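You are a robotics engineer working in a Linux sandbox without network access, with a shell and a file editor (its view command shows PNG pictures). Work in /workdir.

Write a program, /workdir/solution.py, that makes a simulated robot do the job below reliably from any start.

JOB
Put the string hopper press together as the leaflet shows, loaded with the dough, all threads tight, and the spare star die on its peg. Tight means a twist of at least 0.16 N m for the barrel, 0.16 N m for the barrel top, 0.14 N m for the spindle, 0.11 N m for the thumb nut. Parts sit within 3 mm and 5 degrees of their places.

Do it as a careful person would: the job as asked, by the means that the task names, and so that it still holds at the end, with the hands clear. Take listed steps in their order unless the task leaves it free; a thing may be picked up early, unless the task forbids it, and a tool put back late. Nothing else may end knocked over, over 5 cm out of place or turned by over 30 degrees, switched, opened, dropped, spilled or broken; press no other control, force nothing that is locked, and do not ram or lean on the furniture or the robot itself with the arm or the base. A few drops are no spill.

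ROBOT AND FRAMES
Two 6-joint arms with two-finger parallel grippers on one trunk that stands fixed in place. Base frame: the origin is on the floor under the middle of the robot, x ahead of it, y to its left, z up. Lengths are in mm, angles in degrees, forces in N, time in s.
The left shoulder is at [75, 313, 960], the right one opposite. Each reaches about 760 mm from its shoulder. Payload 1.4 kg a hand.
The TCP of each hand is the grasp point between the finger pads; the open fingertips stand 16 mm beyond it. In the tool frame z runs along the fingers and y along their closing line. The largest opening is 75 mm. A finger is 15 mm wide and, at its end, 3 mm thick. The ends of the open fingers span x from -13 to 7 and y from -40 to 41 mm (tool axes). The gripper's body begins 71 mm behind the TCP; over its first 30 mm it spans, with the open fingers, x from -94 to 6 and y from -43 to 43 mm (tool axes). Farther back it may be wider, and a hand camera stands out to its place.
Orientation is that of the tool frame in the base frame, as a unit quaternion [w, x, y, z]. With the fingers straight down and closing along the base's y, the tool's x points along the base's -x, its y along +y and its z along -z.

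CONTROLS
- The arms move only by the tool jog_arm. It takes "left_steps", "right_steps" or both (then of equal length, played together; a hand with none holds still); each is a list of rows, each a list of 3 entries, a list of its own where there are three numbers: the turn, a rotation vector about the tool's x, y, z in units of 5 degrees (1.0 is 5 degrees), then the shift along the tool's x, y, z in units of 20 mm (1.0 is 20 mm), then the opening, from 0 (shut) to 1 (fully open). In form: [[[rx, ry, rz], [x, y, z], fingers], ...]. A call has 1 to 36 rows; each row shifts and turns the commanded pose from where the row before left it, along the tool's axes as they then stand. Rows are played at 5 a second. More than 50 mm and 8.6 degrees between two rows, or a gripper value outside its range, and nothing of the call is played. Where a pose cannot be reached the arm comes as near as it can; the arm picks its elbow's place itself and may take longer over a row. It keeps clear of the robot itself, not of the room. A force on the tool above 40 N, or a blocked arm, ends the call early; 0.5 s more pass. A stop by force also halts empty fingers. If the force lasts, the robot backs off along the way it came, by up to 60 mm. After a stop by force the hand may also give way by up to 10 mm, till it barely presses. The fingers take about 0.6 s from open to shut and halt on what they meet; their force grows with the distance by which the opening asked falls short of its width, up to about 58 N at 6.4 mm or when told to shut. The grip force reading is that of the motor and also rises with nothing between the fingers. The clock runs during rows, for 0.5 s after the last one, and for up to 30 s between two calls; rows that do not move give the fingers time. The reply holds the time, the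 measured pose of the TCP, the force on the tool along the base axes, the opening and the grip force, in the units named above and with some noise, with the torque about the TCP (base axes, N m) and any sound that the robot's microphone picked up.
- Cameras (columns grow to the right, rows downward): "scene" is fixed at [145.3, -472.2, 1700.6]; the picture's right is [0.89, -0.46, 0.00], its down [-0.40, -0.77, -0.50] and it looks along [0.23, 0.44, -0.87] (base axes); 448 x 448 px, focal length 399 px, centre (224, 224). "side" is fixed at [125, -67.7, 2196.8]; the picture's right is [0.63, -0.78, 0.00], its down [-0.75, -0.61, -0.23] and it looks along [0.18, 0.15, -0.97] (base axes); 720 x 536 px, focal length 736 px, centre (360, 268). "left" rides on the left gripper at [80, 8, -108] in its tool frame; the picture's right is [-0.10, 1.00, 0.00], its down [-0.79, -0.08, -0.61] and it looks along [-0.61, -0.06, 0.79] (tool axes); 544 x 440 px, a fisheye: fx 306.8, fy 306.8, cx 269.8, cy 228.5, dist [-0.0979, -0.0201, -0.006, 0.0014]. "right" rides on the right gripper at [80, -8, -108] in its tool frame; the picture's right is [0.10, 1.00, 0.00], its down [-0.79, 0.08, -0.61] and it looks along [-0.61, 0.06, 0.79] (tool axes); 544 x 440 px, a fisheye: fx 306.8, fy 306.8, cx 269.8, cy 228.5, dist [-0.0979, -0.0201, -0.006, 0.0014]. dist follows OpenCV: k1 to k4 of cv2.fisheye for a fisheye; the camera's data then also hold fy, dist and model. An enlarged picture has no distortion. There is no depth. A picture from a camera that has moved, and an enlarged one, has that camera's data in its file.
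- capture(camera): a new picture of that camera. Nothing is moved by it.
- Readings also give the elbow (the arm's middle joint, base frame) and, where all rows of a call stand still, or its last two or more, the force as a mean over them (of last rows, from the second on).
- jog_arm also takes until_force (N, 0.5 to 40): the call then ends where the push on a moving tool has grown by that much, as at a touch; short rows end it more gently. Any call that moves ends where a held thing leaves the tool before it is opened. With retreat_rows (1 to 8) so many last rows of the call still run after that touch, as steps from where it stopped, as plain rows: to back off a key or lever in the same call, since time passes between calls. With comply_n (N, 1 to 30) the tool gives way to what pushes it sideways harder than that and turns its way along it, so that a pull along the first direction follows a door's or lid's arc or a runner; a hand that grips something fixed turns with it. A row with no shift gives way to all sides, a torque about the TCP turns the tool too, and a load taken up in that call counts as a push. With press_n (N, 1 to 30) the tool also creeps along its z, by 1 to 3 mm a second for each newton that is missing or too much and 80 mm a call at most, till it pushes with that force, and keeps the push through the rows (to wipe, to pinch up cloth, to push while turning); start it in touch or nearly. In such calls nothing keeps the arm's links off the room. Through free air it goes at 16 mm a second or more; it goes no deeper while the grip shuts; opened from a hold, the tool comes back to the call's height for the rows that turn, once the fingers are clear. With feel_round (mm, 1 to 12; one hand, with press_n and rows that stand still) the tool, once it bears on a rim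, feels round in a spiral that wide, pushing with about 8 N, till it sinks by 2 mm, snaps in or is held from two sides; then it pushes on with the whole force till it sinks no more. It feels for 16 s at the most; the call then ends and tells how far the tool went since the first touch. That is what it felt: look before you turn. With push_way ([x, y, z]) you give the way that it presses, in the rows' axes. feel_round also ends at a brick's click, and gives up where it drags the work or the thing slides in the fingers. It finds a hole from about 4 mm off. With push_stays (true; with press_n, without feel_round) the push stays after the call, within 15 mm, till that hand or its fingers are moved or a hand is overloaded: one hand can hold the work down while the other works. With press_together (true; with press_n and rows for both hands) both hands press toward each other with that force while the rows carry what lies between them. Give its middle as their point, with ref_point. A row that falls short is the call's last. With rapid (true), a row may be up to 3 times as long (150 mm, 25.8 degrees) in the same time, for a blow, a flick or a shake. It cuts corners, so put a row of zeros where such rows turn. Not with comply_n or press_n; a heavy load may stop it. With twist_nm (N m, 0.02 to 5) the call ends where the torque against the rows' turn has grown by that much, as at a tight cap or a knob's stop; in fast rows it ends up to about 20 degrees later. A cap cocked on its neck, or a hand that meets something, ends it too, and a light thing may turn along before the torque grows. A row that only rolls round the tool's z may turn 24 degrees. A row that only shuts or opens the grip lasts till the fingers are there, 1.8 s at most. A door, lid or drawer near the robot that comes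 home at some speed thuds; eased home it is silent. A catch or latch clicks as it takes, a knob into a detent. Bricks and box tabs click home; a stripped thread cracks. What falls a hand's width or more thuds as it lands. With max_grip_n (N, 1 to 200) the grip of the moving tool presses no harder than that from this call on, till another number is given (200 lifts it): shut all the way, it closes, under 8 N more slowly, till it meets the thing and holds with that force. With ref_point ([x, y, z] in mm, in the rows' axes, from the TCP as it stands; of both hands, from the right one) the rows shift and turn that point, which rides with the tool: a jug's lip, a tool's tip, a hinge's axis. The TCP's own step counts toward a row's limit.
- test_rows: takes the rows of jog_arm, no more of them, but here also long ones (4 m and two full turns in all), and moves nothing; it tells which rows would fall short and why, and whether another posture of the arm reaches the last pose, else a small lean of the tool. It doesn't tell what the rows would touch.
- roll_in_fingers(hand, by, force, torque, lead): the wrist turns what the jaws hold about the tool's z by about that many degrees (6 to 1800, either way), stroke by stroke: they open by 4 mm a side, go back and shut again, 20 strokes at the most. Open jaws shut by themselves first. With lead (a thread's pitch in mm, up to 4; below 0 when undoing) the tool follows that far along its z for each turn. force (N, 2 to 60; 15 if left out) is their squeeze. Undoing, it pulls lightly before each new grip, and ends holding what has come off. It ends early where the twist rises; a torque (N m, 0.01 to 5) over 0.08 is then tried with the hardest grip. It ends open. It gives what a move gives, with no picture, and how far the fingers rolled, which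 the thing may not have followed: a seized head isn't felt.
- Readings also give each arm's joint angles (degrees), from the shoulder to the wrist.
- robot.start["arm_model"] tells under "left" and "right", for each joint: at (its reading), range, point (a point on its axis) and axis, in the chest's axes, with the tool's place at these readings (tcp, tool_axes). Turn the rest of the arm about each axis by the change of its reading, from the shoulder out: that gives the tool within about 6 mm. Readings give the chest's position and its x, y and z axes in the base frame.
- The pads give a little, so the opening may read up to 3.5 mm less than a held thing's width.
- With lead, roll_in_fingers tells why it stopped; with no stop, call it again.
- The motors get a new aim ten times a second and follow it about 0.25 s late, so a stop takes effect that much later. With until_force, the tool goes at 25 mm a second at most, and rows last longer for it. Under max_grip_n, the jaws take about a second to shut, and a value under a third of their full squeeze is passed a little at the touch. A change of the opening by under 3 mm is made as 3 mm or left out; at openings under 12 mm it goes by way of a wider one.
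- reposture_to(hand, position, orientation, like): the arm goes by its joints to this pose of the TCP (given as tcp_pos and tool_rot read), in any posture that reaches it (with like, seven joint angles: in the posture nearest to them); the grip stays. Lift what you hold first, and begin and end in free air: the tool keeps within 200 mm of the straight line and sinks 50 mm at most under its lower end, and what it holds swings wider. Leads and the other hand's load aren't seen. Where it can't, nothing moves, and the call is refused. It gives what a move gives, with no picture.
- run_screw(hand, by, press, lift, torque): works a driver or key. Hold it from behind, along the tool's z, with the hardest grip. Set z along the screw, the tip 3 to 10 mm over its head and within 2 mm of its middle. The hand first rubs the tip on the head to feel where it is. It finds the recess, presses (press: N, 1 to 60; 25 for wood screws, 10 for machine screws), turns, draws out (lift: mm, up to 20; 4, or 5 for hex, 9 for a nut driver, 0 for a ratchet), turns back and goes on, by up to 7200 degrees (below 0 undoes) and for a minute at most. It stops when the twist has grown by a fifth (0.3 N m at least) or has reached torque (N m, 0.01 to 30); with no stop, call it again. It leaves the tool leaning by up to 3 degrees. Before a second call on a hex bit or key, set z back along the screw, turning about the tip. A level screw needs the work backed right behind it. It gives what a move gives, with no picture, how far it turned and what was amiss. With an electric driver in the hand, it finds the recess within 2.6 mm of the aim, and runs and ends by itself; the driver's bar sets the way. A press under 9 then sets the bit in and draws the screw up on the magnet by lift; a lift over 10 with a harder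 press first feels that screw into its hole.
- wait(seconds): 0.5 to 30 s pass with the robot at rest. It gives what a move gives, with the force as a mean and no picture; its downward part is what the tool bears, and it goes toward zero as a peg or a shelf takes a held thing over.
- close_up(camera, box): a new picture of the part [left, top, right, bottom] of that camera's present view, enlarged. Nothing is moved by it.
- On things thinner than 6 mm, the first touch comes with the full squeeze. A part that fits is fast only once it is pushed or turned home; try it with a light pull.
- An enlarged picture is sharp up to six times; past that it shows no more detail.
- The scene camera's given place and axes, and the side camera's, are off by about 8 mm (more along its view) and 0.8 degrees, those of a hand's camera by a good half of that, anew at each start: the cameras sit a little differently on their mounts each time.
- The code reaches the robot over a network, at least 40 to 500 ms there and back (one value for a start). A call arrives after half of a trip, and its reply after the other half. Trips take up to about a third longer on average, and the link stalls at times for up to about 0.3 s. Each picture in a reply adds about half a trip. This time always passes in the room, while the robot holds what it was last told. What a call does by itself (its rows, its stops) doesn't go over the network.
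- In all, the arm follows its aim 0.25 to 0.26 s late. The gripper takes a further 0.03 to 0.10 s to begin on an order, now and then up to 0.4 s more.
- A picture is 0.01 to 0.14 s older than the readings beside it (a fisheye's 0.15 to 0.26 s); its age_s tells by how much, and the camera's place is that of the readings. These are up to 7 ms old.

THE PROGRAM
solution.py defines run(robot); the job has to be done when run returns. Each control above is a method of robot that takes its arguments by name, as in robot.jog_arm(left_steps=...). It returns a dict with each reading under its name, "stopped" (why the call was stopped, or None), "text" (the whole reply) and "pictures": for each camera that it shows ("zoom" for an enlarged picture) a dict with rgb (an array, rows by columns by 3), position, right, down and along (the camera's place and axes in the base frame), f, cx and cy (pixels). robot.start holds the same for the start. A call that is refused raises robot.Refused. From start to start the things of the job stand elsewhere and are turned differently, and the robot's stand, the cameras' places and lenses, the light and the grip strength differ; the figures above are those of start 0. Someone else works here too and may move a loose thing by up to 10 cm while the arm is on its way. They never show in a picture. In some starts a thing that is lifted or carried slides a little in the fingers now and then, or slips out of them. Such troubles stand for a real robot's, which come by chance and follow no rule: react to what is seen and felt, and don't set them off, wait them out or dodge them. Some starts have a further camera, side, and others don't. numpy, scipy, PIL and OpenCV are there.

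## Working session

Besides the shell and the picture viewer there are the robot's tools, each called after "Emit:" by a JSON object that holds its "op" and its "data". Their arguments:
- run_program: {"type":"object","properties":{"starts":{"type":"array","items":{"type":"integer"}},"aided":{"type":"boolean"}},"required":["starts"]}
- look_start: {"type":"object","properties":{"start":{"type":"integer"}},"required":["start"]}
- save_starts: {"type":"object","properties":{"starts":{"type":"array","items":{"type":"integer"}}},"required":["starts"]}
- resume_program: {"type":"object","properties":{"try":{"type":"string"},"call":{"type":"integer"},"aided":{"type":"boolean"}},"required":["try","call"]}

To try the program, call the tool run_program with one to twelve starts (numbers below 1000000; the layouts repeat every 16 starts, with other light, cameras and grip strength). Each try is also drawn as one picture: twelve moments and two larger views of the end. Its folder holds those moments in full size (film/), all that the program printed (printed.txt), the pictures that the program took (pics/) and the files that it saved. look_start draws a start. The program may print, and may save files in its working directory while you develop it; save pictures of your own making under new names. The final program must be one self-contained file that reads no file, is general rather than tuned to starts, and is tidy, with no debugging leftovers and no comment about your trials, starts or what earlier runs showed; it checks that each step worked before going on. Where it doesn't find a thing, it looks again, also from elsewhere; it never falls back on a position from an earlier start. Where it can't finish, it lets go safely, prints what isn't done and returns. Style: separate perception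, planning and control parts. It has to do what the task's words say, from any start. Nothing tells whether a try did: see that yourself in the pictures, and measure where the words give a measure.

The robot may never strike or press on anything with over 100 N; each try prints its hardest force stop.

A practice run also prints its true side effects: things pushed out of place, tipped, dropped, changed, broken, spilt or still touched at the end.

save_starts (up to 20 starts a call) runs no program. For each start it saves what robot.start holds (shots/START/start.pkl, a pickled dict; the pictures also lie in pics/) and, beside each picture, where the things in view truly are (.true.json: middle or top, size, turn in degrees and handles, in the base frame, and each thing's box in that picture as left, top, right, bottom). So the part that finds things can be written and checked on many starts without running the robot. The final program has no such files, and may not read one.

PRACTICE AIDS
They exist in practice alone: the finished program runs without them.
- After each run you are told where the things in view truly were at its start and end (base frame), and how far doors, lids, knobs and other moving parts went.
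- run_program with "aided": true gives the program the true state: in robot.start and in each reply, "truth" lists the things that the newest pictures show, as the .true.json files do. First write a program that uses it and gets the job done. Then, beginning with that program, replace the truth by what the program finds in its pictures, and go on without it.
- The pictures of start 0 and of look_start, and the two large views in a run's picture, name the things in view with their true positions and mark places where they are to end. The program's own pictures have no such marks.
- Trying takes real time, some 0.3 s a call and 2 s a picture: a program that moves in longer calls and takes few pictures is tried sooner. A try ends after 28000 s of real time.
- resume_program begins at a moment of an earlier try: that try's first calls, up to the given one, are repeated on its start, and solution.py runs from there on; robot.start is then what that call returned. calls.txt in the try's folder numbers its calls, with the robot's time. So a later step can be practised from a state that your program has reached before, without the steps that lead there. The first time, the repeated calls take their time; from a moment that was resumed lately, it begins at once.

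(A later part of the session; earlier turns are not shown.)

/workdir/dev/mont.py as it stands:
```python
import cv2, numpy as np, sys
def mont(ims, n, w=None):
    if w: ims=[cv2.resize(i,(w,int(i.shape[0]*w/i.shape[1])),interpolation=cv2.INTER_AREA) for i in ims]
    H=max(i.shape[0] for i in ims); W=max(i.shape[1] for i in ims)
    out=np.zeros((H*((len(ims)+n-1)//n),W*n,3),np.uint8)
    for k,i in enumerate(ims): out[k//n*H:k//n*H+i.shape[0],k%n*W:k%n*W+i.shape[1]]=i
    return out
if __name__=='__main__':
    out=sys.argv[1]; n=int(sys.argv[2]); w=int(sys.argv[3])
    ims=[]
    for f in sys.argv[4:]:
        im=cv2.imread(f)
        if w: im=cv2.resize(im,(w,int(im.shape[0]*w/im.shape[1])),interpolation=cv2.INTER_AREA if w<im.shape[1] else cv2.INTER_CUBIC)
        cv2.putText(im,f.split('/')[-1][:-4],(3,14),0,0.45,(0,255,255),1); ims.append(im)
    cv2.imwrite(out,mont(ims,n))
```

```bash
cd /workdir && cat src/60_job.py
```

```text
# ======================================================================
# Control: the job
# ======================================================================

# Looks at the stand from which an arm learns its errors: distance, turn, tilt and roll.
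LESSONS = ((290, 0, 10, 0), (250, 55, 5, 0), (330, 25, 30, 12), (250, -55, 5, 0),
           (330, -25, 30, -12), (220, 0, 20, 0))
# Places to look for parts from: ahead, aside of the stand's first place, and the hand's turn.
SURVEY_SPOTS = ((470, 265, 0), (470, 200, 25), (520, 320, -25), (380, 265, 0), (400, 60, 0))
# The tray on which each part is looked for first.
TRAYS = {kind: "left" if kind in (STAR_DIE, BRASS_DIE, DOUGH, TOP) else "right" for kind in PARTS}
ATTEMPTS = 14
DRAG = 11.0             # about what it takes to slide the stand
SCREW_PUSH = 2.0
LAST_STRETCH = 45.0     # the end of a thread, which is turned in small steps
FIRM_TWIST = 1.8 * max(kind.tight for kind in PARTS)


class Job:
    """Does the leaflet's steps one by one, and checks each by sight or by feel."""

    def __init__(self, robot):
        self.robot = robot
        chest = pose(robot.start["chest position"])
        reckoner = Reckoner({side: Chain(robot.start["arm_model"][side], chest) for side in SIDES})
        self.arms = {side: Arm(robot, side, reckoner) for side in SIDES}
        self.world = World(reckoner)
        self.middle = 0.0       # the y of the stand as it was found, between the two trays
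        self.parked = set()
        self.working = self.arms[SIDES[0]]      # the arm that has moved last

    # Getting about

    def travel(self, arm, joints):
        """Takes the arm through free air to a posture."""
        if joints is None:
            raise Trouble("a pose is out of reach")
        self.parked.discard(arm)
        self.working = arm
        arm.relax()
        arm.follow(free_path(self.world, arm, joints))

    @staticmethod
    def slide(arm, goal, speed=12.0, whole=True):
        """Takes the hand straight to a pose."""
        arm.follow(straight_path(arm, goal, whole=whole), speed)

    def park(self, arm):
        yaw = 25 * np.sign(arm.foot[1])
        tip = arm.foot * (1, 1, 0) + 270 * heading(yaw) + UP * (self.world.table + 230)
        if arm not in self.parked:
            self.travel(arm, reach(arm, hand_pose(tip, yaw, 10)))
            self.parked.add(arm)

    def make_room(self, arm):
        """Takes the other arm out of this one's way."""
        for other in self.arms.values():
            if other is not arm:
                self.park(other)

    def nearer_arm(self):
        return min(self.arms.values(), key=lambda arm: norm(arm.foot - self.world.stand[:3, 3]))

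    def back_out(self, arm, distance=30.0):
        """Draws the open hand back along its fingers."""
        self.slide(arm, backed(arm.tool, distance), whole=False)

    # Getting to know the table

    def spot_stand(self):
        """Finds the stand roughly, in the pictures at hand or else from new places."""
        world, pictures = self.world, self.robot.start["pictures"]
        frame = world.find_stand(
            *(View(picture) for name, picture in pictures.items() if name not in SIDES),
            *(arm.place_view(View(pictures[side])) for side, arm in self.arms.items()))
        for arm in self.arms.values():
            if frame is None:
                self.travel(arm, vantage(world, arm, np.array([480, 0, world.table]), 400))
                frame = world.find_stand(arm.look())
                self.park(arm)
        if frame is None:
            raise Trouble("the stand is not to be seen")
        world.reckoner.put_stand(frame)

    def see_press(self, arm, points, doubted=None, slide=4.0):
        """Looks at the press and corrects the hand's pose by it, searching for it if need be."""
        world = self.world
        view = arm.look(points if not arm.held else np.vstack([points, *arm.load().hulls()]))
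        if arm.held and not fit_hold(arm, view, [world.press()]):
            raise Trouble(f"the {arm.held.name} is not to be seen in the hand")
        if world.fix_hand(arm, view, doubted, slide):
            return view
        view = arm.look() if view.dist is None else view
        if world.fix_hand(arm, view, doubted, slide, world.find_stand(view)):
            return view
        raise Trouble("the stand is not to be seen")

    def learn_arm(self, arm):
        """Looks at the stand from several sides, which shows the arm's and the camera's errors."""
        world, mounted, learnt = self.world, False, 0
        fingers = np.vstack([finger_cut(i, FULL_GAP, side) for i in (0, 1) for side in (-1, 1)])
        arm.asked_gap = FULL_GAP
        self.make_room(arm)
        for distance, *stance in LESSONS:
            with suppress(Trouble):
                plate = apply(world.stand, (PLATE[0], 0, 30))
                self.travel(arm, vantage(world, arm, plate, distance, *stance))
                mounted = mounted or fit_camera_mount(arm, arm.look(apply(arm.tool, 1.2 * fingers)))
                if mounted and not learnt:
                    view = arm.look()
                    world.fix_hand(arm, view, slide=20, guess=world.find_stand(view))
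                if mounted:
                    corners = np.vstack(world.press().hulls())
                    self.see_press(arm, corners, slide=8 if learnt > 2 else 20)
                    learnt += 1
        if learnt < 3:
            raise Trouble(f"the {arm.side} arm could not be measured")

    def survey(self, arm, kinds, upset=None):
        """Looks over the table from one place after another till these parts are found.

        Doubtful sightings are enlarged, as are those of a part that may have fallen over.
        """
        world, side = self.world, np.sign(arm.foot[1])
        for x, y, turn in SURVEY_SPOTS:
            point = np.array([x, self.middle + side * y, world.table])
            joints = vantage(world, arm, point, 370, side * turn, tilt=5, below=24)
            if joints is None:
                continue
            self.travel(arm, joints)
            view = arm.look()
            world.map_bare_table(view)
            world.find_parts(view, upset)
            for kind in kinds:
                if kind in world.loose and (kind is upset or not world.knows(kind)):
                    points = around(apply(world.loose[kind], UP * kind.height / 2),
                                    max(kind.radius, kind.height / 2) + 20)
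                    if view.shows(points).all() and arm.frame(points):
                        world.examine(arm.look(points), kind, upset)
            if all(map(world.knows, kinds)):
                return

    def look_round(self, arm):
        """Looks at the table before the stand, and at the tray on this arm's side."""
        world = self.world
        self.travel(arm, vantage(world, arm, world.stand[:3, 3] - (110, 0, 0), 370, 0, 0, 0, 20))
        world.map_bare_table(arm.look())
        self.survey(arm, [kind for kind in PARTS if TRAYS[kind] == arm.side])

    def prepare(self):
        self.persist("to find the stand", self.spot_stand)
        self.middle = self.world.stand[1, 3]
        for arm in self.arms.values():
            self.persist(f"to measure the {arm.side} arm", self.learn_arm, arm)
            self.persist("to find the parts", self.look_round, arm)

    def hover_over_ring(self, arm):
        """Brings the open hand over the stand's ring. Returns its bearing and its tilt."""
        world = self.world
        for _ in range(3):
            tip = apply(world.stand, UP * STAND.grip.height)
            yaws = rate_yaws(arm, tip)
            _, yaw, tilt = min(((*best_yaw(world, arm, tip, yaws, tilt, FULL_GAP, 35), tilt)
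                                for tilt in range(10, 50, 5)), key=lambda item: item[0])
            if yaw is None:
                raise Trouble("the stand cannot be reached")
            self.travel(arm, reach(arm, hand_pose(tip + UP * 30, yaw, tilt)))
            self.see_press(arm, around(tip, 70))
            if norm(apply(world.stand, UP * STAND.grip.height) - tip) < 10:
                return yaw, tilt
        raise Trouble("the stand is not where it was")

    def drag_stand(self):
        """Takes the stand by its ring and slides it over the table."""
        world, arm = self.world, self.nearer_arm()
        arm.asked_gap = FULL_GAP
        self.make_room(arm)
        yaw, tilt = self.hover_over_ring(arm)
        shift = plan_drag(world, self.arms)
        if shift is None:
            return
        # The fingers reach round the ring a little, so that the pull wedges it between them.
        behind = -8 * heading(yaw) * (heading(yaw) @ unit(shift))
        goal = hand_pose(apply(world.stand, UP * STAND.grip.height) + behind, yaw, tilt)
        self.slide(arm, shifted(goal, UP * 6))
        arm.settle(goal, FINGERTIP, across=2, height=1.5)
        if arm.close(STAND.grip):
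            grasp = inverse(arm.tool) @ world.stand
            path = straight_path(arm, shifted(arm.tool, shift), 18, whole=False)
            arm.pull(path, DRAG * unit(shift))
            world.reckoner.put_stand(arm.tool @ grasp)
        arm.set_gap(FULL_GAP)
        self.back_out(arm, 40)
        self.see_press(arm, around(apply(world.stand, UP * 40), 90), slide=8)

    def draw_stand_near(self):
        """Slides the stand toward the robot, where both hands can work on it from above."""
        with suppress(Trouble):
            for _ in range(4):
                if plan_drag(self.world, self.arms) is not None:
                    self.persist("to slide the stand", self.drag_stand)

    # Taking a part

    def see_part(self, arm, kind, *slides):
        """Finds a loose part exactly, if it lies within one of these distances of where it was."""
        points = np.vstack(Group(kind.shapes, self.world.loose[kind]).hulls())
        for slide in slides:
            view = arm.look(np.vstack([points + slide + 3, points - slide - 3]))
            if self.world.fix_part(view, kind, slide):
                return
        self.world.rethink(view, kind)
        raise Trouble(f"the {kind.name} is not as it was")

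    def locate(self, kind):
        """Searches the table for a part, however it lies, on its own tray first."""
        for arm in sorted(self.arms.values(), key=lambda arm: arm.side != TRAYS[kind]):
            if not self.world.knows(kind):
                self.make_room(arm)
                self.survey(arm, [kind], kind)
        if kind not in self.world.loose:
            if kind in self.world.homes:    # it may be in the press, which the next attempt checks
                self.world.fitted[kind] = upright(*kind.seat)
            raise Trouble(f"the {kind.name} is not to be seen")

    def take(self, kind, arm, yaw, tilt):
        """Picks a part up."""
        world, grip = self.world, grip_on(kind, self.world.loose[kind])
        hover = hover_height(kind, grip)
        world.tried.append((world.loose[kind][:3, 3], yaw))

        def grasp(above=0.0):
            return shifted(grasp_pose(kind, world.loose[kind], yaw, tilt), UP * above)

        self.make_room(arm)
        arm.asked_gap = grip.opening
        self.travel(arm, reach(arm, grasp(hover)))
        self.see_part(arm, kind, 10, 40)
        arm.settle(grasp(hover), FINGERTIP, across=3, height=8, lean=3)
        self.slide(arm, grasp(1.0))
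        for _ in range(3):
            arm.settle(grasp(), FINGERTIP, across=1.3, height=grip.leeway, rounds=8)
            self.see_part(arm, kind, 3)
            miss = arm.miss(grasp(), FINGERTIP)
            if norm(miss[:2]) < 2.0 and abs(miss[2]) < grip.leeway + 0.5:
                break
        if not arm.close(grip):
            raise Trouble(f"the fingers did not close on the {kind.name}")
        frame = world.remove(kind)
        arm.take_hold(kind, frame)
        place = footing(kind, frame)
        arm.source = place, hand_yaw(arm.tool), tilt if has_fallen(frame) else None
        self.slide(arm, shifted(arm.tool, UP * (35 if kind.holder else 18)), whole=False)

    def put_back(self, arm):
        """Sets the held part down on the table."""
        if not arm.held:
            return
        kind, goal = arm.held, resting_pose(arm, *arm.source)
        standing = not has_fallen(goal @ arm.hold)
        self.travel(arm, reach(arm, shifted(goal, UP * 35)))
        for level in (26, 1) if kind.holder and standing else (6, 1):
            self.slide(arm, shifted(goal, UP * level), speed=6)
            arm.settle(shifted(goal, UP * level), arm.hold[:3, 3], across=0.8, rounds=8)
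        if arm.source[2] is None:
            self.world.restore(kind, righted(goal @ arm.hold))
        self.let_go(arm)

    def let_go(self, arm):
        arm.held = None
        arm.set_gap(arm.grip.width + 10)
        self.back_out(arm)

    # Bringing it to its seat

    def over_seat(self, kind, level):
        """The point over a part's seat at this height from the table."""
        return apply(self.world.stand, (*kind.seat[:2], level))

    def level(self, arm):
        """The height of the held part's underside from the table."""
        return arm.load().position[2] - self.world.table

    def bring(self, arm):
        """Carries the part to some way over its mouth. Returns the hand's bearing there."""
        world, kind = self.world, arm.held
        tilt = hand_tilt(carrying_pose(arm, arm.load().position, hand_yaw(arm.tool)))
        for _ in range(3):
            point = self.over_seat(kind, kind.mouth + RISE)
            yaw = plan_seating(world, arm, kind, tilt)[1]
            if yaw is None:
                break
            self.travel(arm, reach(arm, carrying_pose(arm, point, yaw)))
            self.see_press(arm, around(self.over_seat(kind, kind.mouth - 20), 70))
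            if norm(self.over_seat(kind, kind.mouth + RISE) - point) < 8:
                world.tried.append((point, yaw))
                return yaw
        raise Trouble(f"the {kind.name} cannot be brought to its place")

    def line_up(self, arm, yaw, mouth, above=4.0, falling=False):
        """Holds the part so that sinking, or falling, takes it to a mouth. Tells if it is so."""
        kind = arm.held

        def goal(level):
            way = -UP if falling else arm.sinking(arm.hold[:3, 3])[0]
            return carrying_pose(arm, self.over_seat(kind, mouth) - way * (level - mouth), yaw)

        if abs(self.level(arm) - mouth - above) > 3:
            self.slide(arm, goal(mouth + above + 1))
        for _ in range(5):
            arm.settle(goal(mouth + above), arm.hold[:3, 3], across=2.5, height=1.8, rounds=6)
            level = max(self.level(arm), mouth + 1)
            arm.settle(goal(level), arm.hold[:3, 3], 0.75 * kind.play, 3, 3, rounds=8)
            self.see_press(arm, around(self.over_seat(kind, mouth), 50), slide=0)
            miss = arm.miss(goal(self.level(arm)), arm.hold[:3, 3])
            if norm(miss[:2]) < kind.play or (self.level(arm) < mouth - 1 and not falling):
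                return True
        return False

    def enter(self, arm, yaw, mouth, depth):
        """Lowers the part by some depth into or over a mouth, again and again till it goes."""
        kind = arm.held
        for turn in (0, 0, 4, -4, 8, -8):
            self.line_up(arm, yaw + turn, mouth)
            check(arm.sink(self.level(arm) - mouth + depth + 1.5))
            self.see_press(arm, around(self.over_seat(kind, mouth), 50), slide=0)
            if self.level(arm) < mouth - 0.45 * depth:
                return
            check(arm.sink(-4))
        raise Trouble(f"the {kind.name} does not go in")

    def put_in(self, arm, yaw):
        """Takes the part from over its mouth down to where it is let go or its thread begins."""
        kind = arm.held
        if kind is BRASS_DIE:
            # The fingers cannot follow it into its recess, so it falls the last little way.
            over_tips = (arm.load().position - apply(arm.tool, FINGERTIP))[2]
            if not self.line_up(arm, yaw, kind.mouth + max(over_tips, 0), 2.5, falling=True):
                raise Trouble(f"the {kind.name} does not come to rest over its recess")
            return
        self.enter(arm, yaw, kind.mouth, min(kind.mouth - kind.release, 6))
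        if kind is HANDLE:
            self.enter(arm, yaw, SQUARE_MOUTH, SQUARE_MOUTH - kind.release)
        elif self.level(arm) > kind.release + 2.5:
            point = self.over_seat(kind, kind.release)
            self.slide(arm, carrying_pose(arm, point, hand_yaw(arm.tool)), speed=6)

    def place(self, arm):
        """Puts the held part in, starts its thread if it has one, and lets go."""
        self.put_in(arm, self.bring(arm))
        self.count_in(arm, self.start_thread(arm) if arm.held.pitch else 0.0)
        self.let_go(arm)

    def count_in(self, arm, advance=0.0):
        """Counts the held part as in its seat, or as this far down its thread."""
        kind = arm.held
        level = kind.release - advance if kind.pitch else kind.seat[2]
        facing = yaw_of(inverse(self.world.stand) @ arm.load().pose)
        self.world.fitted[kind] = upright(*kind.seat[:2], level, facing)

    def confirm(self, arm, kind):
        """Looks whether a part that was let go lies in its seat, from other sides if in doubt."""
        world, point, places = self.world, self.over_seat(kind, kind.release), []
        for turn in (None, 30, -30):
            with suppress(Trouble):
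                if turn:
                    self.travel(arm, vantage(world, arm, point, 240, turn, below=6))
                view = self.see_press(arm, around(point, 60), kind)
                place, seated = world.find_in_seat(view, kind)
                if seated:
                    return
                places.append(place)
        if not places:
            raise Trouble("the press is not to be seen")
        world.unseat(kind, next((place for place in places if place is not None), None))
        raise Trouble(f"the {kind.name} is not in its seat")

    # Threads

    def turn(self, arm, aim, angle, pitch=0.0, push=0.0, **options):
        """Turns the hand about the press's axis, from the pose it aims at, along a thread.

        Returns the new aim and the angle that was turned, which is less after a stop.
        """
        def screwed(by):
            return shifted(turned(aim, UP * by, self.world.stand[:3, 3]), UP * by * pitch / 360)

        angles = np.linspace(0, angle, 2 + int(abs(angle) / 8))
        if arm.swing([screwed(by) for by in angles], push, **options):
            angle = angle / 2 + wrap(hand_yaw(arm.tool) - hand_yaw(aim) - angle / 2)
        return screwed(angle), angle

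    def start_thread(self, arm):
        """Gives the held part its first stroke. Returns how far down that takes it."""
        kind = arm.held
        aim = carrying_pose(arm, self.over_seat(kind, kind.release), hand_yaw(arm.tool))
        stroke = max(stroke_range(self.world, arm, aim)[0], -LONGEST_STROKE)
        angle = self.turn(arm, aim, stroke, kind.pitch, SCREW_PUSH, twist_nm=0.15)[1]
        if not arm.feels() or angle > 0.5 * stroke:
            raise Trouble(f"the {kind.name} does not take its thread")
        arm.relax()
        return -angle * kind.pitch / 360

    def grip_point(self, kind):
        return apply(self.world.stand @ self.world.fitted[kind], UP * kind.twirl.height)

    def see_thread(self, arm, kind):
        view = self.see_press(arm, around(self.grip_point(kind) - UP * 20, 60), kind)
        if not self.world.fix_height(view, kind):
            raise Trouble(f"the {kind.name} is not to be seen on its thread")

    def wind(self, arm, kind, yaw, tilt):
        """Turns the open hand round a part on its thread to a bearing."""
        tip = self.grip_point(kind) + UP * 3 * (kind is NUT)
        now = hand_yaw(arm.tool), hand_tilt(arm.tool)
        straight = outward(arm, tip)
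        change = np.array([wrap(yaw - straight) - wrap(now[0] - straight), tilt - now[1]])
        shares = np.linspace(0, 1, 2 + int(norm(change) / 8))
        check(arm.swing([hand_pose(tip, *(now + share * change)) for share in shares]))

    def grip_anew(self, arm, kind, yaw, tilt, look):
        """Winds the open hand back and grips a part on its thread."""
        arm.relax()
        self.wind(arm, kind, yaw, tilt)
        if look:
            self.see_thread(arm, kind)
        arm.settle(hand_pose(self.grip_point(kind), yaw, tilt), FINGERTIP, across=2.5,
                   height=kind.twirl.leeway + 1, lean=3, rounds=4)
        if not arm.close(kind.twirl):
            raise Trouble(f"the fingers did not close on the {kind.name}")

    def tighten(self, arm, kind, stroke, idle):
        """Turns on in small steps till the twist is firm, or as firm as grip and stand allow.

        idle is what the twist reads in free turning. Tells if the part is tight.
        """
        aim, twists = arm.tool, [0.0]
        while stroke < 0:
            aim, angle = self.turn(arm, aim, -4 if twists[-1] < 0.06 else -2, kind.pitch)
            stroke -= min(angle, -1)
            twists.append(arm.twist - idle)
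            reached = np.convolve(twists, (0.5, 0.5), "valid")
            yielding = len(reached) > 8 and reached[-6:].max() < reached[:-6].max() + 0.02
            if reached[-1] > FIRM_TWIST or (yielding and reached.max() > 1.3 * kind.tight):
                self.turn(arm, aim, 1.5, kind.pitch)
                return True
        return False

    def run_down(self, arm, kind, running, tightening):
        """Turns a part down its thread stroke by stroke, and tightens it.

        Each of the two kinds of stroke has a tilt and two end bearings.
        """
        frame, idle = self.world.fitted[kind], []
        for count in range(60):
            left = (frame[2, 3] - kind.seat[2]) * 360 / kind.pitch - LAST_STRETCH
            tilt, low, high = running if left > 10 else tightening
            if left <= 10:
                high = min(high, (low + high) / 2 + 40)
            self.grip_anew(arm, kind, high, tilt, look=count % 4 == 3)
            tight = False
            if left > 10:
                stroke = max(low - high, -left)
                angle = self.turn(arm, arm.tool, stroke, kind.pitch, twist_nm=0.15)[1]
                frame[2, 3] += angle * kind.pitch / 360
                if angle == stroke:
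                    idle.append(arm.twist)
            else:
                tight = self.tighten(arm, kind, low - high, np.median(idle or [0.08]))
            arm.set_gap(kind.twirl.width + 14)
            if tight:
                frame[2, 3] = kind.seat[2]
                return
        raise Trouble(f"the {kind.name} does not get tight")

    def screw_home(self, kind):
        """Screws a part that has taken its thread home with the nearer arm."""
        world, arm, hover = self.world, self.nearer_arm(), hover_height(kind, kind.twirl)
        running, tightening = (plan_strokes(world, arm, self.grip_point(kind), wanted, hover)
                               for wanted in (180, 60))
        stance = outward(arm, self.grip_point(kind)), running[0]
        self.make_room(arm)
        arm.asked_gap = kind.twirl.opening
        self.travel(arm, reach(arm, backed(hand_pose(self.grip_point(kind), *stance), hover)))
        self.see_thread(arm, kind)
        self.slide(arm, hand_pose(self.grip_point(kind) + UP * 2, *stance))
        self.run_down(arm, kind, running, tightening)
        self.wind(arm, kind, *stance)
        self.back_out(arm, 20)
        self.confirm(arm, kind)
        if kind is SPINDLE:
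            world.fix_square(arm.look(around(self.over_seat(kind, HANDLE.seat[2]), 25)))
        with suppress(Trouble):
            self.back_out(arm, hover - 15)

    # The job as a whole

    def step_back(self, arm):
        """Brings the hand into free air after a mishap. A part that is still held stays so."""
        if arm in self.parked:
            return
        arm.relax()
        if arm.held and not arm.feels():
            if norm((arm.load().position - self.over_seat(arm.held, 0))[:2]) < 15:
                self.count_in(arm)      # it may have fallen in, which the next attempt checks
            arm.held = None
        with suppress(Trouble):
            if arm.held:
                arm.mishaps += 1
                rise = np.clip(arm.held.mouth + 10 - self.level(arm), 5, 50)
                self.slide(arm, shifted(arm.tool, UP * rise), whole=False)
            else:
                arm.set_gap(max(arm.asked_gap, arm.gap + 10))
                self.back_out(arm)

    def persist(self, aim, step, *arguments):
        """Does a step, and after a mishap does it again."""
        for attempt in range(1, ATTEMPTS + 1):
            try:
                return step(*arguments)
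            except (Trouble, self.robot.Refused, *MISREADINGS) as trouble:
                print(f"Attempt {attempt} {aim} failed: {trouble}.")
                self.step_back(self.working)
        raise Trouble(f"it was not possible {aim}")

    def get_hold_of(self, kind):
        """Returns the arm that holds a part. After two mishaps the part is taken anew.

        A part that has fallen over is first set up again.
        """
        world, arms = self.world, self.arms.values()
        if self.working.mishaps > 1:
            self.put_back(self.working)
        for _ in range(5):
            if self.working.held:
                return self.working
            if kind not in world.loose:
                self.locate(kind)
            grasp = plan_grasp(world, arms, kind)
            if grasp:
                self.take(kind, *grasp)
            else:
                grasp, release = plan_righting(world, arms, kind)
                self.take(kind, *grasp)
                self.working.source = release
                self.put_back(self.working)
        raise Trouble(f"the {kind.name} does not stay upright")

    def fit(self, kind):
        """Fits one part, going on from wherever a mishap has left it."""
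        placed = kind in self.world.fitted
        if not placed:
            self.place(self.get_hold_of(kind))
        if placed or not kind.pitch:
            self.confirm(self.working, kind)
        if kind.pitch:
            self.screw_home(kind)

    def withdraw(self):
        """Sets down what is still held, and takes the hands clear."""
        for arm in (self.working, *self.arms.values()):
            with suppress(Trouble):
                self.persist("to set a part down", self.put_back, arm)
            with suppress(Trouble):
                self.persist("to take a hand clear", self.park, arm)


def run(robot):
    """Does the job, or as much of it as can be done."""
    job, open_parts = Job(robot), list(PARTS)
    try:
        job.prepare()
        job.draw_stand_near()
        while open_parts:
            job.world.tried.clear()
            job.persist(f"to fit the {open_parts[0].name}", job.fit, open_parts[0])
            del open_parts[0]
        print("The press is together, and the star die is on its peg.")
    except Trouble as trouble:
        print(f"Stopped: {trouble}. Not done:", ", ".join(kind.name for kind in open_parts))
    job.withdraw()
```

```bash
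cd /workdir && cat dev/hooks.py dev/full.py dev/res.sh dev/build.sh; cat dev/x63.py; ls runs | tail -30; df -h /workdir | tail -1
```

```text
# ---------------- dev hooks (never part of the final program)
import pickle,time,os,traceback,json
RAW=open('raw.log','w',buffering=1)
np.set_printoptions(precision=2,suppress=True,linewidth=170)
LOG=open('dev.log','w',buffering=1);CALLS=[0];PIC=[0];T0=time.time();LAST={};SAVE_RAW=False
def log(*a): print('[%d]'%CALLS[0],*a,file=LOG)
def say(*a): log(*a);print(*a)
class Counting:
    def __init__(s,robot): s._r=robot;s.start=robot.start;s.Refused=robot.Refused
    def __getattr__(s,n):
        f=getattr(s._r,n)
        def g(**k):
            r=f(**k);CALLS[0]+=1;LAST[n]=r
            for t in r.get('truth',[]) if isinstance(r.get('truth'),list) else []: LAST['T'+t['name']]=t
            extra=[l for l in r['text'].split('\n') if not l.startswith(('clock','left_','right_','chest','left joints','right joints','truth'))]
            if n not in('capture','close_up') and (r.get('stopped') or extra): log('TEXT',n,r.get('stopped'),extra)
            return r
        return g
def overlay(view,bodies):
    im=view.rgb[...,::-1].copy()
    for b in bodies:
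        o=Outline(view,b,[x for x in [*view.screens,*bodies] if x is not b])
        if len(o)<1: continue
        _,px,n=o.place();way,w=o.offsets(3)
        for p,a,b in zip(px,way,w):
            cv2.circle(im,tuple(np.round(p*16).astype(int)),12,(255,255,0) if b>0 and abs(a)<1.5 else (255,0,255),-1,cv2.LINE_AA,4)
    return im[::-1,::-1].copy()
_fit=fit_edges
def fit_edges(view,expected,spread,obstacles=(),slide=0.0,reach=8.0,start=None):
    r=_fit(view,expected,spread,obstacles,slide,reach,start)
    import sys
    who=sys._getframe(1).f_code.co_name
    if who=='fit': who=sys._getframe(2).f_code.co_name
    if who!='search':
        if not hasattr(view,'n'): view.n=CALLS[0];view.drawn=[]
        view.drawn=[d for d in view.drawn if d[0]!=who]+[(who,Group(expected.shapes,r.pose))]
        sc=view.screens;view.screens=sc[:1];im=overlay(view,[d[1] for d in view.drawn]);view.screens=sc
        cv2.imwrite('v%04d.jpg'%view.n,im.astype(np.uint8),[1,92])
        log('fit',who,'sup %.2f'%r.support,'d',difference(r.pose,expected.pose),'sd',np.diag(r.covariance)**.5)
    return r
_note=Arm.note
def note(s,reply):
    j0=s.joints;_note(s,reply);import sys
    f=sys._getframe(2);who=f.f_code.co_name+'<'+f.f_back.f_code.co_name
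    if sys._getframe(1).f_code.co_name=='look':
        who='LOOK'
    log(s.side[0],who,'t%.0f'%reply['clock'],'tip',apply(s.tool,FINGERTIP).round(1),'lag',s.order-s.ease,'mv',s.joints-j0,'b',s.bias.round(1),'gap',s.gap,reply[s.side+'_grip_force'],'f',np.array(reply.get(s.side+'_mean force',reply[s.side+'_contact_force'])).round(1),'m',reply[s.side+'_moment'])
    RAW.write(json.dumps([CALLS[0],s.side,who,reply[s.side+'_joint angles'],reply[s.side+'_tcp_pos'],reply[s.side+'_tool_rot'],s.order.round(3).tolist(),s.joints.round(3).tolist()])+'\n')
Arm.note=note
KINDS={k.name:k for k in (STAND,*PARTS)}
ARMKEYS=('grip','first_hold','mount','joints','order','gap','asked_gap','play','hold','lens','source','mishaps','bias')
def dump(job,name):
    w=job.world;r=w.reckoner
    d=dict(calls=CALLS[0],homes={k.name:v for k,v in w.homes.items()},sightings=[(x.kind.name,x.pose,x.score) for x in w.sightings],trust={k.name:v for k,v in w.trust.items()},working=job.working.side,middle=job.middle,parked=[a.side for a in job.parked],rk=(r.errors,r.covariance,r.stand),fitted={k.name:v for k,v in w.fitted.items()},loose={k.name:v for k,v in w.loose.items()},bare=w.bare,
      arms={h:({k:(a.grip and vars(a.grip)) if k=='grip' else getattr(a,k) for k in ARMKEYS},a.held and a.held.name) for h,a in job.arms.items()},start={k:v for k,v in job.robot.start.items() if k!='truth'})
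    pickle.dump(d,open(name+'.pkl','wb'));log('CHECKPOINT',name,CALLS[0],'real %.0fs'%(time.time()-T0))
def restore(robot,path):
    d=pickle.load(open(path,'rb'));robot=Counting(robot);robot.start=d['start'];job=Job(robot);w=job.world;r=w.reckoner;CALLS[0]=d['calls']
    r.errors,r.covariance,r.stand=d['rk'];w.fitted={KINDS[k]:v for k,v in d['fitted'].items()};w.loose={KINDS[k]:v for k,v in d['loose'].items()};w.bare=d['bare']
    w.trust={k:d.get('trust',{}).get(k.name,.6) for k in PARTS}
    w.sightings=[Sighting(KINDS[k],p,c) for k,p,c in d.get('sightings',())]
    job.working=job.arms[d.get('working','right')];job.middle=d.get('middle',0);job.parked={job.arms[s] for s in d.get('parked',())}
    for h,(a,held) in d['arms'].items():
        for k,v in a.items():
            if k in ARMKEYS: setattr(job.arms[h],k,v)
        job.arms[h].held=held and KINDS[held];job.arms[h].grip=Grip(**a['grip']) if a.get('grip') else held and KINDS[held].grip
    w.homes={KINDS[k]:v for k,v in d.get('homes',{}).items()}
    return job
TRUE={'stand':'press stand','dough':'dough roll'}
def true(kind):
    t=LAST.get('T'+TRUE.get(kind.name,kind.name));return t and (t['centre'],t['foot_top_z'],t['yaw'],t['tilt'])
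def guarded(f):
    def run(robot):
        try: f(robot)
        except Exception: say(*[f"{f.name}:{f.lineno}" for f in traceback.extract_tb(__import__("sys").exc_info()[2])],traceback.format_exc().splitlines()[-1][:200])
    return run
def rel(kind):
    t=true(kind);s=true(STAND)
    if not t or not s: return 'no truth'
    ring=np.array(s[0][:2])+25*heading(s[2])[:2];seat=ring+kind.seat[0]*heading(s[2])[:2]
    return 'off %s z %d yaw %d tilt %d stand %s %d'%((np.array(t[0][:2])-seat).round(),t[1][0]-720,wrap(t[2]-s[2]),t[3],ring.round(),s[2])
_look=Arm.look;_place=Arm.place_view;JOB=[];RECS=open('looks.pkl','wb')
def record(s,v):
    if not JOB: return
    w=JOB[0].world
    pickle.dump(dict(n=CALLS[0],side=s.side,f=v.f,centre=v.centre,position=list(v.read),pose=v.pose,tool=s.tool,gap=s.gap,held=s.held and s.held.name,hold=s.hold,stand=w.stand,
      fitted={k.name:x for k,x in w.fitted.items()},loose={k.name:x for k,x in w.loose.items()},truth={k[1:]:t for k,t in LAST.items() if k[0]=='T'}),RECS);RECS.flush()
_vinit=View.__init__
def vinit(s,picture,frame=None): _vinit(s,picture,frame);s.read=picture['position']
View.__init__=vinit
def place(s,v): _place(s,v);record(s,v);return v
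Arm.place_view=place
_jinit=Job.__init__
def jinit(s,robot): _jinit(s,robot);JOB[:]=[s]
Job.__init__=jinit
def watch(name):
    f=getattr(Job,name)
    def g(s,*a,**k):
        kind=next((x for x in a if isinstance(x,Kind)),None) or next((x.held for x in a if isinstance(x,Arm)),None)
        try: r=f(s,*a,**k)
        except Trouble as t:
            log('TROUBLE',name,kind and kind.name,t,kind and true(kind));raise
        log('WATCH',name,kind and kind.name,'est z %.1f'%s.world.fitted[kind][2,3] if kind in s.world.fitted else '',kind and rel(kind),r if isinstance(r,(bool,float)) else '')
        if name in('fit','prepare','draw_stand_near','take','place'): dump(s,'cp%04d_%s_%s'%(CALLS[0],name,kind.name.split()[-1] if kind else ''))
        return r
    setattr(Job,name,g)
for _n in ('prepare','draw_stand_near','locate','take','bring','put_in','start_thread','place','confirm','see_thread','tighten','screw_home','fit','step_back','put_back','drag_stand','learn_arm'): watch(_n)
_fp=World.find_parts
def fp(s,v,u=None):
    _fp(s,v,u);log('CLAIMS',*['%s %.2f(%d)'%(k.name,s.trust[k],norm(f[:2,3]-true(k)[0][:2]) if true(k) else -1) for k,f in s.loose.items()])
World.find_parts=fp
_ex=World.examine
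def ex(s,v,k,u=None):
    _ex(s,v,k,u);f=s.loose.get(k)
    log('CLAIMS examine',k.name,f is not None and '%.2f lean %d bearing %d at %s'%(s.trust[k],norm(lean_of(f)),bearing(f[:3,2]),footing(k,f).round()),true(k))
    if f is not None: cv2.imwrite('v%04d.jpg'%CALLS[0],overlay(v,[Group(k.shapes,f)]))
World.examine=ex
_run=run
_pr=plan_righting
def plan_righting(w,arms,kind):
    r=_pr(w,arms,kind);(a,yaw,tilt),(place,fy,ft)=r;f=w.loose[kind];l=lean_toward(f,yaw)
    log('WATCH plan_righting',kind.name,a.side,'lean %d grasp %d %d'%(l,wrap(yaw-outward(a,f[:3,3])),tilt),'release',place.round(),round(wrap(fy-outward(a,place))),ft,'left %d'%(tilt+l-ft));return r
def topple(job,kind,turn=85,drop=3,side=1,place=None):
    """dev only: lays a part over, or (turn=0) sets it on the tray floor"""
    w=job.world;f=w.loose[kind];arm=job.arms[TRAYS[kind]]
    t0=45 if turn else 10
    c,yaw=rate_grasp(w,arm,kind,rate_yaws(arm,f[:3,3]),t0)
    while yaw is None: t0+=5 if not turn else -5;c,yaw=rate_grasp(w,arm,kind,rate_yaws(arm,f[:3,3]),t0)
    job.take(kind,arm,yaw,t0)
    w.loose[kind]=pose(turn=(0,90,0)) if kind.waist else np.eye(4)
    opts=release_options(w,arm,kind) if place is None else None;del w.loose[kind]
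    if place is None:
        c,(p,y,t)=min(opts,key=lambda o:0.3*o[0]+abs(t0-turn-o[1][2])+5*(np.sign(wrap(o[1][1]-outward(arm,o[1][0])))!=side))
    else: p,y,t=np.array([*place,w.table+4]),outward(arm,np.array([*place,0])),t0-turn
    arm.source=(p+UP*drop,y,t);job.put_back(arm);job.park(arm);arm.look()
    log('WATCH toppled',kind.name,t0,t,p.round(),true(kind))
@guarded
def run(robot):
    _run(Counting(robot));say('calls',CALLS[0],'real %.0fs'%(time.time()-T0))
#!/bin/bash
# usage: dev/res.sh runs/X/cpNNNN_....pkl [last part word]  -> solution.py goes on from that checkpoint
cat > /workdir/dev/res_driver.py <<P
@guarded
def run(robot):
    job=restore(robot,'/workdir/$1');last='$2'
    todo=[k for k in PARTS if k not in job.world.fitted]
    if '_place_' in '$1': todo=[list(job.world.fitted)[-1]]+todo
    try:
        if '_prepare_' in '$1': job.draw_stand_near()
        for k in todo:
            job.world.tried.clear();job.persist('to fit the '+k.name,job.fit,k)
            if last and k.name.endswith(last): break
    except (Trouble,robot.Refused) as t: say('Stopped',t)
    job.withdraw();say('calls',CALLS[0])
P
/workdir/dev/build.sh dev/res_driver.py
#!/bin/bash
cd /workdir; cat src/*.py dev/hooks.py "$1" > solution.py; python3 -m py_compile solution.py
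@guarded
def run(robot):
    job=restore(robot,'/workdir/runs/062_start36/cp0094_take_die.pkl');w=job.world
    arm=job.arms['left'];arm.held=None;arm.asked_gap=69;arm.note(job.robot.wait(seconds=0.5));arm.bias*=0;arm.order=arm.joints.copy();arm.renew_order()
    try:
        for k in PARTS[:3]:
            w.tried.clear();job.persist('to fit the '+k.name,job.fit,k)
    except (Trouble,robot.Refused) as t: say('Stopped',t)
    job.withdraw();say('calls',CALLS[0])
062_start40
062_start41
062_start43
062_start48
062_start49
062_start54
062_start58
063_start36
064_start36
065_start59
065_start64
065_start65
065_start68
065_start70
065_start72
065_start73
065_start74
066_start60
066_start61
066_start62
066_start63
066_start66
066_start67
066_start69
066_start71
066_start75
066_start84
066_start88
066_start90
067_start71
/dev/vda        252G  8.5G   73G  11% /
```

```bash
cd /workdir && ls runs/066_start84 | head; cat runs/066_start84/printed.txt; sed -n 470,570p runs/066_start84/calls.txt | cut -c1-150; ls runs/066_start84/pics | tail -60 | tr '\n' ' '
```

```text
calls.txt
film
film.png
pics
printed.txt
solution.py
Attempt 1 to fit the cross handle failed: a move was stopped: stopped in row 5 (left hand): the held thing left the tool; the commanded pose is now the measured one.
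The press is together, and the star die is on its peg.
470 965.7 s close_up
471 966.2 s close_up
472 968.6 s jog_arm
473 970.5 s reposture_to
474 976.8 s jog_arm
475 977.1 s close_up
476 978.5 s jog_arm
477 979.4 s reposture_to
478 981.4 s jog_arm
479 981.6 s close_up
480 983.8 s jog_arm
481 985.8 s jog_arm
482 986.9 s jog_arm
483 990.9 s jog_arm
484 991.9 s reposture_to
485 992.8 s reposture_to
486 994.2 s jog_arm
487 996.4 s jog_arm
488 997.4 s reposture_to
489 1002.5 s jog_arm
490 1003.4 s reposture_to
491 1006.8 s jog_arm
492 1007.0 s capture
493 1007.9 s close_up
494 1010.7 s reposture_to
495 1014.1 s jog_arm
496 1015.0 s reposture_to
497 1021.4 s jog_arm
498 1021.6 s close_up
499 1023.3 s jog_arm
500 1024.5 s jog_arm
501 1025.5 s reposture_to
502 1027.6 s jog_arm
503 1028.8 s jog_arm
504 1030.0 s jog_arm
505 1031.0 s reposture_to
506 1031.2 s close_up
507 1033.7 s jog_arm
508 1035.6 s jog_arm
509 1036.6 s jog_arm
510 1043.0 s jog_arm
511 1043.2 s close_up
512 1046.3 s jog_arm
513 1046.5 s close_up
514 1051.8 s jog_arm
515 1052.0 s close_up
516 1054.3 s jog_arm
517 1055.5 s jog_arm
518 1056.5 s jog_arm
519 1057.6 s jog_arm
520 1058.8 s jog_arm
521 1060.0 s jog_arm
522 1061.1 s jog_arm
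523 1062.3 s jog_arm
524 1063.3 s jog_arm
525 1063.5 s close_up
526 1065.9 s jog_arm
527 1066.8 s jog_arm
528 1067.1 s close_up
529 1071.8 s jog_arm
530 1072.1 s close_up
531 1074.8 s jog_arm
532 1077.0 s jog_arm
533 1077.2 s close_up
534 1079.0 s reposture_to
535 1084.6 s jog_arm
536 1084.9 s close_up
537 1086.3 s jog_arm
538 1087.2 s reposture_to
539 1089.4 s jog_arm
540 1090.7 s jog_arm
541 1091.6 s reposture_to
542 1091.9 s close_up
543 1094.0 s jog_arm
544 1096.0 s jog_arm
545 1096.9 s jog_arm
546 1104.3 s jog_arm
547 1104.6 s close_up
548 1106.6 s jog_arm
549 1107.7 s jog_arm
550 1108.9 s jog_arm
551 1109.9 s jog_arm
552 1110.1 s close_up
553 1111.0 s capture
554 1114.5 s jog_arm
555 1115.6 s jog_arm
556 1116.8 s jog_arm
557 1117.9 s jog_arm
558 1119.1 s jog_arm
559 1120.3 s jog_arm
560 1121.2 s jog_arm
561 1121.5 s close_up
562 1125.7 s jog_arm
563 1125.9 s close_up
564 1126.9 s capture
565 1135.9 s jog_arm
566 1136.9 s jog_arm
567 1138.4 s jog_arm
568 1140.6 s jog_arm
569 1142.1 s reposture_to
570 1147.3 s jog_arm
494_zoom.json 494_zoom.png 524_zoom.json 524_zoom.png 525_zoom.json 525_zoom.png 529_zoom.json 529_zoom.png 533_zoom.json 533_zoom.png 547_right.json 547_right.png 548_zoom.json 548_zoom.png 553_zoom.json 553_zoom.png 561_zoom.json 561_zoom.png 566_zoom.json 566_zoom.png 569_zoom.json 569_zoom.png 571_zoom.json 571_zoom.png 581_zoom.json 581_zoom.png 584_zoom.json 584_zoom.png 586_zoom.json 586_zoom.png 589_zoom.json 589_zoom.png 592_zoom.json 592_zoom.png 598_zoom.json 598_zoom.png 604_zoom.json 604_zoom.png 609_zoom.json 609_zoom.png 610_left.json 610_left.png 618_zoom.json 618_zoom.png 620_zoom.json 620_zoom.png 621_left.json 621_left.png 628_zoom.json 628_zoom.png 654_zoom.json 654_zoom.png 684_zoom.json 684_zoom.png 715_zoom.json 715_zoom.png 762_zoom.json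 762_zoom.png 763_left.json 763_left.png 
```

```bash
cd /workdir && P=runs/066_start84/pics; python3 dev/mont.py /tmp/m.png 3 480 $P/529_zoom.png $P/533_zoom.png $P/547_right.png $P/548_zoom.png $P/553_zoom.png $P/561_zoom.png $P/566_zoom.png $P/598_zoom.png $P/609_zoom.png; cat $P/548_zoom.json; cat dev/core.py | head -40
```

```text
{"position": [367.9, -182.0, 1069.7], "right": [-0.4661, 0.8841, -0.035], "down": [0.5717, 0.3312, 0.7507], "along": [0.6752, 0.3299, -0.6598], "f": 758.8, "cx": 62.3, "cy": 804.9, "age_s": 0.206}import glob,os,sys,pickle,json,time
_d=os.path.dirname(os.path.abspath(__file__))
for _f in sorted(glob.glob(_d+'/../src/*.py')): exec(compile(open(_f).read(),_f,'exec'))
np.set_printoptions(precision=2,suppress=True,linewidth=170)
from mont import mont
def overlay(view,bodies,scale=1,flip=True):
    im=cv2.resize(view.rgb[...,::-1],None,fx=scale,fy=scale,interpolation=cv2.INTER_CUBIC)
    for b in bodies:
        o=Outline(view,b,[x for x in [*view.screens,*bodies] if x is not b])
        if len(o)<1: continue
        _,px,n=o.place();way,w=o.offsets(3)
        for p,a,b in zip(px,way,w):
            cv2.circle(im,tuple(np.round(((p+0.5)*scale-0.5)*16).astype(int)),int(16*0.9),(255,255,0) if b>0 and abs(a)<1.5 else (255,0,255),-1,cv2.LINE_AA,4)
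    return im[::-1,::-1].copy() if flip else im
def tool_of(r,h):
    q=r[h+'_tool_rot'];return pose(r[h+'_tcp_pos'],Rotation.from_quat([*q[1:],q[0]]).as_matrix())
TRUE={'stand':'press stand','dough':'dough roll'}
```

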